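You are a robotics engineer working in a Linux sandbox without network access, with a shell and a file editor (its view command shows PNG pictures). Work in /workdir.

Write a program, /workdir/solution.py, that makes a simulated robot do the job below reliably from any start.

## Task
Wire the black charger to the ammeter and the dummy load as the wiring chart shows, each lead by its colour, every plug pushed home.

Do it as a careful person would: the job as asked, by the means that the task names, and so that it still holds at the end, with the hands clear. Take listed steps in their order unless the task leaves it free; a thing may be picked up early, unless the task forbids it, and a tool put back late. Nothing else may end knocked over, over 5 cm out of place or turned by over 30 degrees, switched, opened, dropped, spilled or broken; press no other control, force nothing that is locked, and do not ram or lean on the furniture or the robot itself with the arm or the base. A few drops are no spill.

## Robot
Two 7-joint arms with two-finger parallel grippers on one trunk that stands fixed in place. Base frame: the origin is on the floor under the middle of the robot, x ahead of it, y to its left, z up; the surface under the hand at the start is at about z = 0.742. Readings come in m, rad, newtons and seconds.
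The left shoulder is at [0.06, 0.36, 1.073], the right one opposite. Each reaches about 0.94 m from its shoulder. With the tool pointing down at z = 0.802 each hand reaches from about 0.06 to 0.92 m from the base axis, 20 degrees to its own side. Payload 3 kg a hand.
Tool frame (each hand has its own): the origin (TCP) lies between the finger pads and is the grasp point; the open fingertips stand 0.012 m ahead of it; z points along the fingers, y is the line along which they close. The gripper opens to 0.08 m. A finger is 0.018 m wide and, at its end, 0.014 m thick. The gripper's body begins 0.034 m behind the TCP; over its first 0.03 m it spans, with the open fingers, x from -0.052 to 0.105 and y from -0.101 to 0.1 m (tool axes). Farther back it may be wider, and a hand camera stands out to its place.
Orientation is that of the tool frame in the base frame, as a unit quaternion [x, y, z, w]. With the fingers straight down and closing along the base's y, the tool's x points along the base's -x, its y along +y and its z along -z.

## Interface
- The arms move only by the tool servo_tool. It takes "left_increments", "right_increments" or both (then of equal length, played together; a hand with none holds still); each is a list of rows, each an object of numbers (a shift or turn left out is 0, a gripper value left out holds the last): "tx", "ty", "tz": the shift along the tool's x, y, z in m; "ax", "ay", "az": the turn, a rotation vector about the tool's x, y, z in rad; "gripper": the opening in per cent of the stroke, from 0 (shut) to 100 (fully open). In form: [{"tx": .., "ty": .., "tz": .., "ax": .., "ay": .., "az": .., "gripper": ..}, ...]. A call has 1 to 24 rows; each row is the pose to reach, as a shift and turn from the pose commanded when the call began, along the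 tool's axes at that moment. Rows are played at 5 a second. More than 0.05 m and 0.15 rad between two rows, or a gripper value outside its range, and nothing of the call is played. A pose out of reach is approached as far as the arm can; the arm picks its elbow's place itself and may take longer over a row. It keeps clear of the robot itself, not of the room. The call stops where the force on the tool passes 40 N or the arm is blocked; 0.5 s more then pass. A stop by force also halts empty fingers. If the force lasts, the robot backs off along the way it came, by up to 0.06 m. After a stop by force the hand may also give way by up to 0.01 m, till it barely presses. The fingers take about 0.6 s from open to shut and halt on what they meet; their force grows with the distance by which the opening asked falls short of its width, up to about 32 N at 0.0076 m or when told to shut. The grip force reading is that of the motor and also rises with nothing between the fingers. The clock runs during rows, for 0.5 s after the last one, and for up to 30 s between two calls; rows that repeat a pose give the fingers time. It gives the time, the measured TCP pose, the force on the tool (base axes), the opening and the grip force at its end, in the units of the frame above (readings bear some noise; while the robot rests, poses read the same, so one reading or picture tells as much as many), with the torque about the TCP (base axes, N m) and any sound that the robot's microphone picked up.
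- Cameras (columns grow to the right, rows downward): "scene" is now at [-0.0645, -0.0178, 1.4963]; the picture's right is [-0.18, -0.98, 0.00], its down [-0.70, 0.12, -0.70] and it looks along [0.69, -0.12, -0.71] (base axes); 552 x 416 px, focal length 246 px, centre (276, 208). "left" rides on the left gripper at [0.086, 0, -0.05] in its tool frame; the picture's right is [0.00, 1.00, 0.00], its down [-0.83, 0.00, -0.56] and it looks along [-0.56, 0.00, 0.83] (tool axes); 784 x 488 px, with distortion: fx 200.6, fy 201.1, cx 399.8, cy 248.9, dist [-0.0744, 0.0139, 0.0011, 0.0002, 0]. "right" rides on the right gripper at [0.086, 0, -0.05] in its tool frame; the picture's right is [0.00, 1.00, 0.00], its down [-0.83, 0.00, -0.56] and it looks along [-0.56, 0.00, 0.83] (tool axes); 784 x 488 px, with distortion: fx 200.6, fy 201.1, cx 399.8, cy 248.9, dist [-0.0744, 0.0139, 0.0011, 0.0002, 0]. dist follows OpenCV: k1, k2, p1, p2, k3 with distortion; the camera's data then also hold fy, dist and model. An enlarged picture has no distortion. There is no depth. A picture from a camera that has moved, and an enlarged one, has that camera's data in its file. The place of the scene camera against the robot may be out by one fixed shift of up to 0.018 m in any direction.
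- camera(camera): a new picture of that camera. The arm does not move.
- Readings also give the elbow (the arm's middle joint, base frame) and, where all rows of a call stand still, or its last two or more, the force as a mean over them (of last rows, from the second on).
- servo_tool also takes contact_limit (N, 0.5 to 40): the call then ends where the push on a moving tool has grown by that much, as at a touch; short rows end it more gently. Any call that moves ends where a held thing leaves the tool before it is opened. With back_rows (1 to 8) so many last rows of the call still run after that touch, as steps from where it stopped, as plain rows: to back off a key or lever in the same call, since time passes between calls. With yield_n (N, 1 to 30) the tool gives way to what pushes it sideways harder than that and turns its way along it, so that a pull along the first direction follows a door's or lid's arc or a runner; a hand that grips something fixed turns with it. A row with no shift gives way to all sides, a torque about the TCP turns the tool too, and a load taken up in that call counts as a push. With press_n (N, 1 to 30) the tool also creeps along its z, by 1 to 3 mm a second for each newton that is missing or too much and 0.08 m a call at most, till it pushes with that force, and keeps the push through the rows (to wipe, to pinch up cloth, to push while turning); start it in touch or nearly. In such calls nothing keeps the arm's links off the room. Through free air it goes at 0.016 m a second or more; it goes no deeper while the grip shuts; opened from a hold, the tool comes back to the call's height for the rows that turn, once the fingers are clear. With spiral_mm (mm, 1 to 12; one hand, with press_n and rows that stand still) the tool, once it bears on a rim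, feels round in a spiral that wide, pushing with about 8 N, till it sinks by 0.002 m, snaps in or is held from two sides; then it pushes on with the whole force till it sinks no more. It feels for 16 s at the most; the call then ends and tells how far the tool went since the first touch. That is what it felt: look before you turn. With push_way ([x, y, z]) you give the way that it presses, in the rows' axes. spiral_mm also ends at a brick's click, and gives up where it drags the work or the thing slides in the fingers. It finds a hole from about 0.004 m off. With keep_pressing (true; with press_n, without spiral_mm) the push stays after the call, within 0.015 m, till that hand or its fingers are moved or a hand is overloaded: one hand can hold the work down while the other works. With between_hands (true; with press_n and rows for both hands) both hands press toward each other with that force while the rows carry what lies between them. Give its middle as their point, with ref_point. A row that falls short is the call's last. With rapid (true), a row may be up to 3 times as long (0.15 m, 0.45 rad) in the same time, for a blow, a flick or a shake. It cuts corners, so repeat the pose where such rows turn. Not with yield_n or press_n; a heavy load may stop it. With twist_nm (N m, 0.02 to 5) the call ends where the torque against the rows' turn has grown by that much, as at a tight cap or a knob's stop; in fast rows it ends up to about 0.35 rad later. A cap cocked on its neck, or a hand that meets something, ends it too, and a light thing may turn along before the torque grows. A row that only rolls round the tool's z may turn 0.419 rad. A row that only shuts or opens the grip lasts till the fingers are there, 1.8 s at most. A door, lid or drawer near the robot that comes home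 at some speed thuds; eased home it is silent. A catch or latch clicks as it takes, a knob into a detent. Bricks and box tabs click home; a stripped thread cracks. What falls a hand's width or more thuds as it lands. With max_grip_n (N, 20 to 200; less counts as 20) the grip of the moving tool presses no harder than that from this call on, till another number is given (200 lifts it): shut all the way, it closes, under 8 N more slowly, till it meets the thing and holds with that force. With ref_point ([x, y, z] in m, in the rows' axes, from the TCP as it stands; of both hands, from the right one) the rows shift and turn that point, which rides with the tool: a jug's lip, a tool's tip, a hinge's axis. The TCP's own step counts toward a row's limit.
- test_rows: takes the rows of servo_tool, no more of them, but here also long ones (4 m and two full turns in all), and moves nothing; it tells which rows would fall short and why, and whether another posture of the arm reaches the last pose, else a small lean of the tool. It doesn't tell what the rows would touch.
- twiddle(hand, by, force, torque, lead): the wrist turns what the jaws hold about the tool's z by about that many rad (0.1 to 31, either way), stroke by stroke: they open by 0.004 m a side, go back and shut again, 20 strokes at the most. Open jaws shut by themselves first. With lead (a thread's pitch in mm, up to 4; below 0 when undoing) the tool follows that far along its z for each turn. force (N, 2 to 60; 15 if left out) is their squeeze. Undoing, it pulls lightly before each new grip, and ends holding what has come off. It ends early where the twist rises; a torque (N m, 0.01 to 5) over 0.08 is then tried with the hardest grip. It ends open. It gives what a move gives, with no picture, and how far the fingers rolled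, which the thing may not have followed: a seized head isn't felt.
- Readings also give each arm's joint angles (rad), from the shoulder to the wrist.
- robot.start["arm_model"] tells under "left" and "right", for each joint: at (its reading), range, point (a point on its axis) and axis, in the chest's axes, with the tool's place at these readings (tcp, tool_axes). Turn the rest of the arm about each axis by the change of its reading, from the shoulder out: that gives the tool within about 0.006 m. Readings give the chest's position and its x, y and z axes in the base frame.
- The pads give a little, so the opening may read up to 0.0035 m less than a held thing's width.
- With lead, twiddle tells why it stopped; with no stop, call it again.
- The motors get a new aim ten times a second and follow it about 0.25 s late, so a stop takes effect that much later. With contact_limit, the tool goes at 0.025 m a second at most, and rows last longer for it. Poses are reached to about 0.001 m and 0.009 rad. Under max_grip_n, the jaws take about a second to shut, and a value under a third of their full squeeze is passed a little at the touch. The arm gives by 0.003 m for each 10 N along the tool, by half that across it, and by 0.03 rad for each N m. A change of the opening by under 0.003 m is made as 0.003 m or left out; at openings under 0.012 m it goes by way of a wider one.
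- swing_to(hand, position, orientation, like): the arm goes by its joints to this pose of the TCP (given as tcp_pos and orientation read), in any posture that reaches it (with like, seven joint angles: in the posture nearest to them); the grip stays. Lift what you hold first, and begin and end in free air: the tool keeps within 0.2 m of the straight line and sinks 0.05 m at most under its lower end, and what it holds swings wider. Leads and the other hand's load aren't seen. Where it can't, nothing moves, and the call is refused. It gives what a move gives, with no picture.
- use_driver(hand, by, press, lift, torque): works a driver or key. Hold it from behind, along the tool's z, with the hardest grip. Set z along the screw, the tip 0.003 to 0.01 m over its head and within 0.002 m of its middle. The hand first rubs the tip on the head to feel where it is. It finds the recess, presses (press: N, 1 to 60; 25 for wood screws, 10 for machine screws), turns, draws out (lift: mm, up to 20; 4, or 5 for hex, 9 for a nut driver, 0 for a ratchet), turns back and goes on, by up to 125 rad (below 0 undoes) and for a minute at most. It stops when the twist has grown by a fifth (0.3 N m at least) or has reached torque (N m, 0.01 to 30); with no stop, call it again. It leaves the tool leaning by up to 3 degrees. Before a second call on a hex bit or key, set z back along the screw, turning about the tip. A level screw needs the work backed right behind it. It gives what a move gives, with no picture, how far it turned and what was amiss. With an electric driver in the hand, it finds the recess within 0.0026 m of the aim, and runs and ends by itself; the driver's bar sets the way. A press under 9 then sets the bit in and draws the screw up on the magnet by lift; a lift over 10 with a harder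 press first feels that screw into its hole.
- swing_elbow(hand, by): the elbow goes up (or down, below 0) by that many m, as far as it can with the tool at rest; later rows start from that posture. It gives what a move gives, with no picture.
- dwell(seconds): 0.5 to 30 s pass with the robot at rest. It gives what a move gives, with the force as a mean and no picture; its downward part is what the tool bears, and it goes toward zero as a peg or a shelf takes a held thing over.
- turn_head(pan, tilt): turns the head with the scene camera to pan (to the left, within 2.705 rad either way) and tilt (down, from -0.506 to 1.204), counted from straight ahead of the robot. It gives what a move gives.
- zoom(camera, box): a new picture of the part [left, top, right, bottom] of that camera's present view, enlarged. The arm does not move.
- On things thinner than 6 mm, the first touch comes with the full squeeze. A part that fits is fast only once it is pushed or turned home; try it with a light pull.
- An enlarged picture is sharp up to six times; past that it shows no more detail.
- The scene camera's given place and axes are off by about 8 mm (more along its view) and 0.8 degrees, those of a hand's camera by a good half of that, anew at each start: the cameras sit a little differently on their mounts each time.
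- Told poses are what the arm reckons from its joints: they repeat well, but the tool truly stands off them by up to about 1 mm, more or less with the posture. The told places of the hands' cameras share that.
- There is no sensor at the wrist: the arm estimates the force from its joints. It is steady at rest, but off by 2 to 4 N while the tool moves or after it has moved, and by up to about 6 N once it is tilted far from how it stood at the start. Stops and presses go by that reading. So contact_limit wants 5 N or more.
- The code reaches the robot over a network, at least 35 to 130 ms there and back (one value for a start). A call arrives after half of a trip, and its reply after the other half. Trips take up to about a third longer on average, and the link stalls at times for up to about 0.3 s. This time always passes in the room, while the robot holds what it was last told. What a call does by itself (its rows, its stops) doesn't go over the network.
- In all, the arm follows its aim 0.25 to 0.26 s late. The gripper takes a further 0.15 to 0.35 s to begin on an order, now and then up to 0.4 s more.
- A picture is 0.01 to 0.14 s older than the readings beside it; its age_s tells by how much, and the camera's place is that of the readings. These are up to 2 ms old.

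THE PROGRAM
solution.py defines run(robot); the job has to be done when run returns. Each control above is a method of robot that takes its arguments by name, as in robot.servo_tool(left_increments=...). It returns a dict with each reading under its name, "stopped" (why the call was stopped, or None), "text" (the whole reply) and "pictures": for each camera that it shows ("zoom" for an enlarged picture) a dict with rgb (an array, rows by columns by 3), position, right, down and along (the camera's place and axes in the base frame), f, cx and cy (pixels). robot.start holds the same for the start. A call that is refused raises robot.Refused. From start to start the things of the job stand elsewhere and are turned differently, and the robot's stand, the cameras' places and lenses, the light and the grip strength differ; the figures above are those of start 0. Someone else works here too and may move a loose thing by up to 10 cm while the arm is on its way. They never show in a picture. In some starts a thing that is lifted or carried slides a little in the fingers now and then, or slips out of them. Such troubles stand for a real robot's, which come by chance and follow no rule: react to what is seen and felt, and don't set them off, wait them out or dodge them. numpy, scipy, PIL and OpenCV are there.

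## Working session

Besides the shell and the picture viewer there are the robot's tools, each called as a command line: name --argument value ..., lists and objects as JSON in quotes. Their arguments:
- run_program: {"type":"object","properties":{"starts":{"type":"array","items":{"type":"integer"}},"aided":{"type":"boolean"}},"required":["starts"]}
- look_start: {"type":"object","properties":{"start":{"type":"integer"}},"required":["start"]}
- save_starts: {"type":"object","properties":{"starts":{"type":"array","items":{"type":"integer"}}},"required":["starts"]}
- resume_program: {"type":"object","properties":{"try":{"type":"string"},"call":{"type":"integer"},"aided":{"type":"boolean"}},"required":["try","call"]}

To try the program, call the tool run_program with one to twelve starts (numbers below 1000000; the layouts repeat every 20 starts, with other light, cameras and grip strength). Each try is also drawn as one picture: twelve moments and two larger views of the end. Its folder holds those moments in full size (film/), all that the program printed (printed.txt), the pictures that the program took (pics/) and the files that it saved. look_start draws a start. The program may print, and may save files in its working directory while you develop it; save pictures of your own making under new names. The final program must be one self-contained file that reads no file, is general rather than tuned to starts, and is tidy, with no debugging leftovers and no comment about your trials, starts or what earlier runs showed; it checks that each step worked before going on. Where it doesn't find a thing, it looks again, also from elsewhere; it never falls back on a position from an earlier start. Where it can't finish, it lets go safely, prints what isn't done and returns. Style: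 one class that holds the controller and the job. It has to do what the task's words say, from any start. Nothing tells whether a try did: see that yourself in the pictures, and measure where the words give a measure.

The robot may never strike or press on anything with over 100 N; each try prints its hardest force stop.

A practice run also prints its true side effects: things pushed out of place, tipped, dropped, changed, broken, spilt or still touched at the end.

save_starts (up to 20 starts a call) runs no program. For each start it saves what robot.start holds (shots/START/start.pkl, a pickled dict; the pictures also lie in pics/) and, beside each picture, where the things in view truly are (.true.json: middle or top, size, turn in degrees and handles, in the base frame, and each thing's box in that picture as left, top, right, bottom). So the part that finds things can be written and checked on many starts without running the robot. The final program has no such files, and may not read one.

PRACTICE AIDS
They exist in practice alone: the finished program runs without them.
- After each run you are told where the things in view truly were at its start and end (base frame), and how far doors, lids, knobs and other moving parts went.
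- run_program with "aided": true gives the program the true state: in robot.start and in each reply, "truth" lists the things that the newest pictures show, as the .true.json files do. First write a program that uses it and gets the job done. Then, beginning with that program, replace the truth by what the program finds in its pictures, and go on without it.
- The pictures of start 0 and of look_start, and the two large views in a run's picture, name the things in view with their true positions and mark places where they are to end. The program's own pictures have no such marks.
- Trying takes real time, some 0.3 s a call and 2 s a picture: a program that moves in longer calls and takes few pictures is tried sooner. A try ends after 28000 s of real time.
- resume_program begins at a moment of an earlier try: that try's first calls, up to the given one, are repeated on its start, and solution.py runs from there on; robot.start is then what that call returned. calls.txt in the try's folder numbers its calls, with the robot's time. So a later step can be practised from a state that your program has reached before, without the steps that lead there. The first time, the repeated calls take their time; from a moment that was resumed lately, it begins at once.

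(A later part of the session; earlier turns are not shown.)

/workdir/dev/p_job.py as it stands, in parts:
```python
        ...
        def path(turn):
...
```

View /workdir/runs/054_start138/film.png

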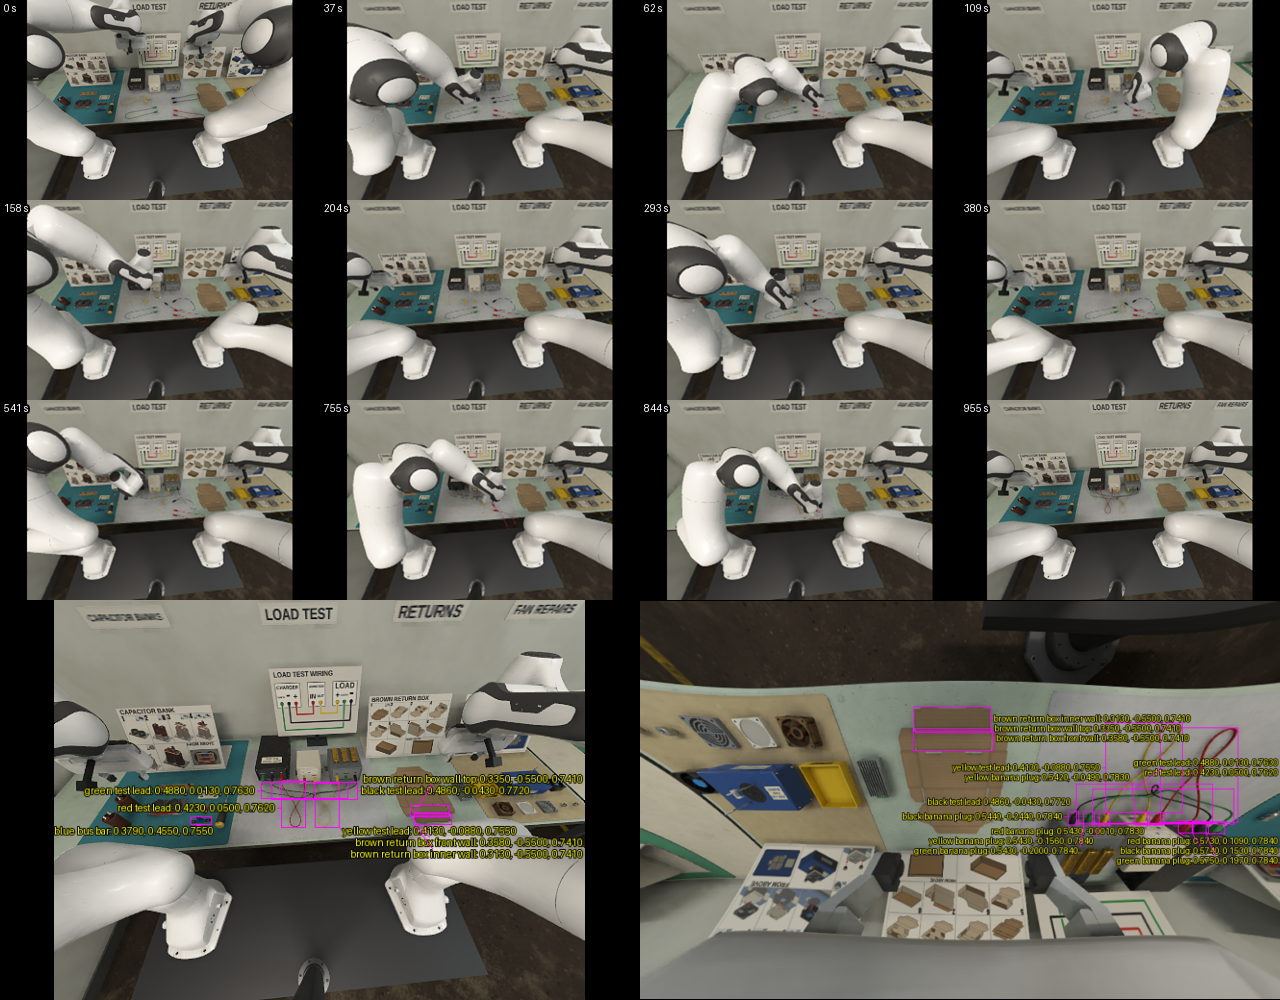

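View /workdir/runs/054_start140/film.png

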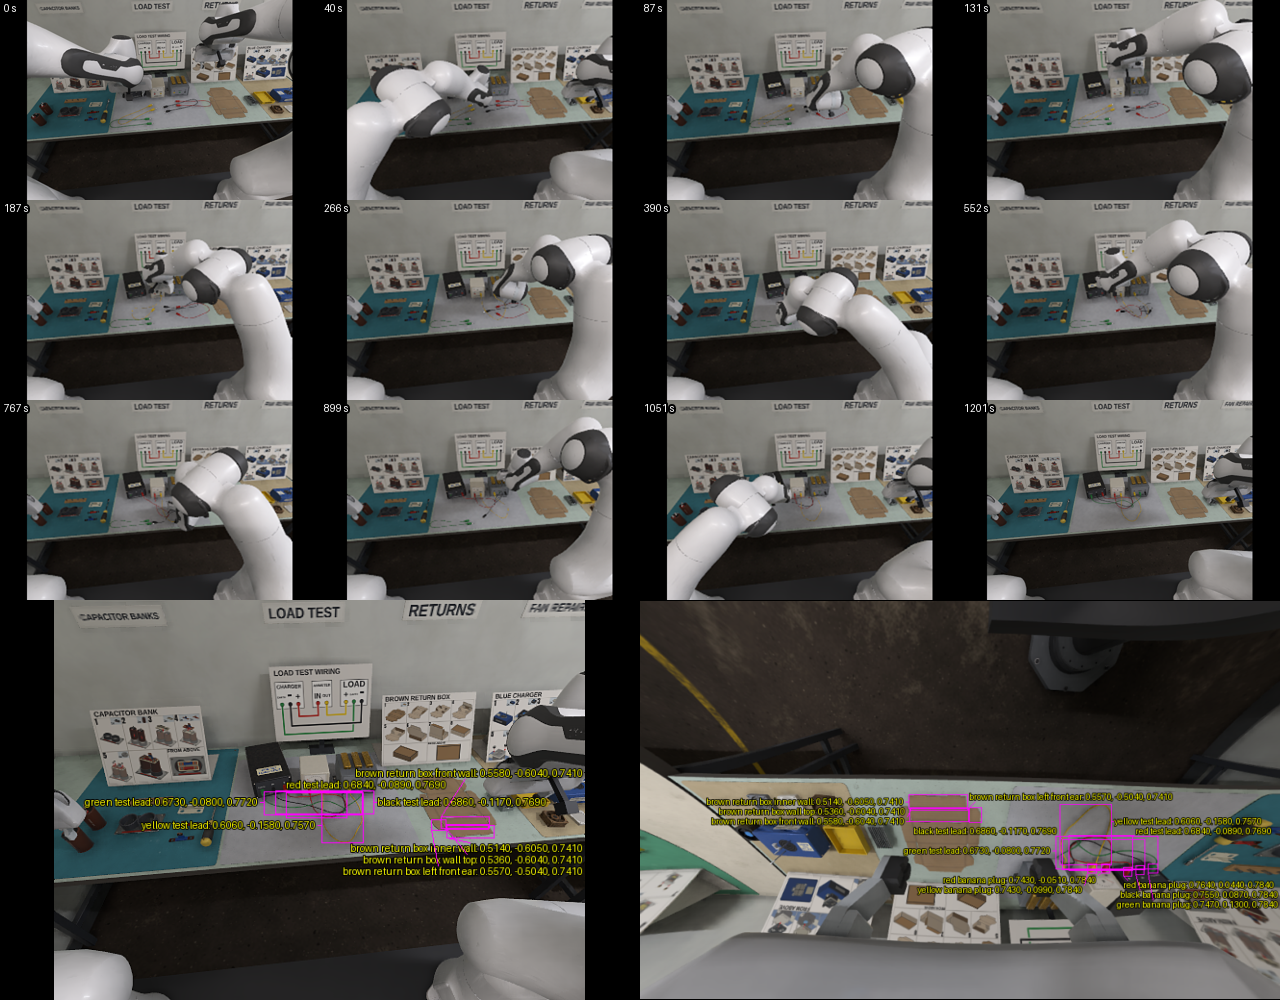

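```bash
cd /workdir; head -5 runs/054_start140/calls.txt | cut -c1-220; grep -niE "force|stop" runs/054_start140/calls.txt | cut -c1-260 | head -20; echo ---; for d in runs/054_*; do echo "$d $(grep -ciE 'thud|pop|left the|leaves|slip|drop' $d/calls.txt)"; done; grep -hiE 'thud|left the|leaves|slip|drop' runs/054_*/calls.txt | cut -c1-220 | head; cat runs/054_*/printed.txt | sed -E 's/(red|green|black|yellow) plug/plug/; s/into the .*/in/' | sort | uniq -c | sort -rn
```

```text
1 3.0 s servo_tool
2 6.2 s servo_tool
3 6.2 s camera
4 6.3 s zoom
5 8.9 s servo_tool
---
runs/054_start138 0
runs/054_start140 0
runs/054_start141 0
runs/054_start142 0
runs/054_start143 0
runs/054_start144 0
runs/054_start146 0
runs/054_start147 0
runs/054_start148 0
runs/054_start149 0
runs/054_start150 0
runs/054_start159 0
      7 Trying again: other leads lie over the plug
      4 Trying again: the plug didn't go in
      3 Trying again: a cable is caught
      2 Trying again: the fingers didn't close on the plug
      2 Trying again: no plug lies where one seemed to be
      1 Trying again: there is no room to grip the plug
      1 Trying again: the right arm fell short of its aim
      1 Trying again: the plug has slid too far in the fingers
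```

```bash
cd /workdir; python3 - <<'E'
import glob,os,cv2,numpy as np
tiles=[]
for n in (142,140,146):
    fs=sorted(glob.glob(f'runs/054_start{n}/pics/*_zoom.png'),key=lambda f:int(os.path.basename(f).split('_')[0]))[-3:]
    tiles.append(np.hstack([cv2.resize(cv2.imread(f),(588,366)) for f in fs]))
cv2.imwrite('pics/s.png',np.vstack(tiles))
E
```

```text
(no output)
```

View /workdir/pics/s.png

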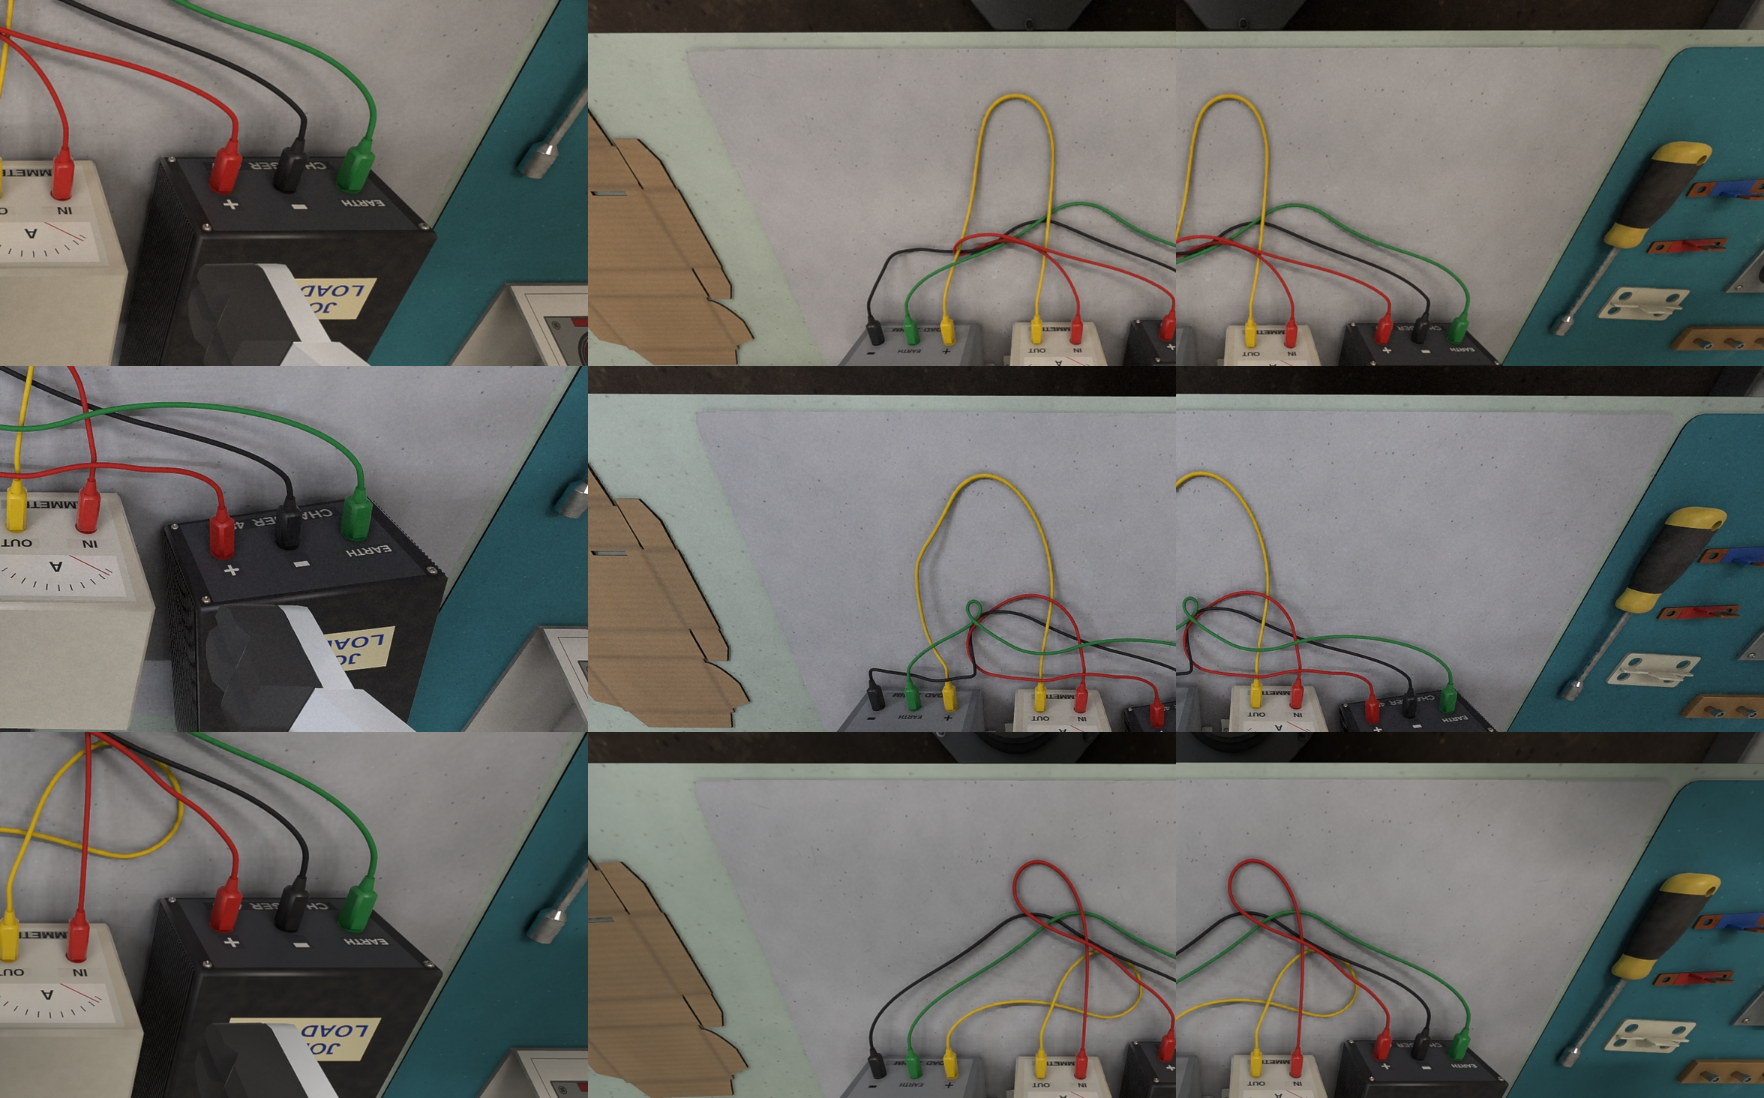

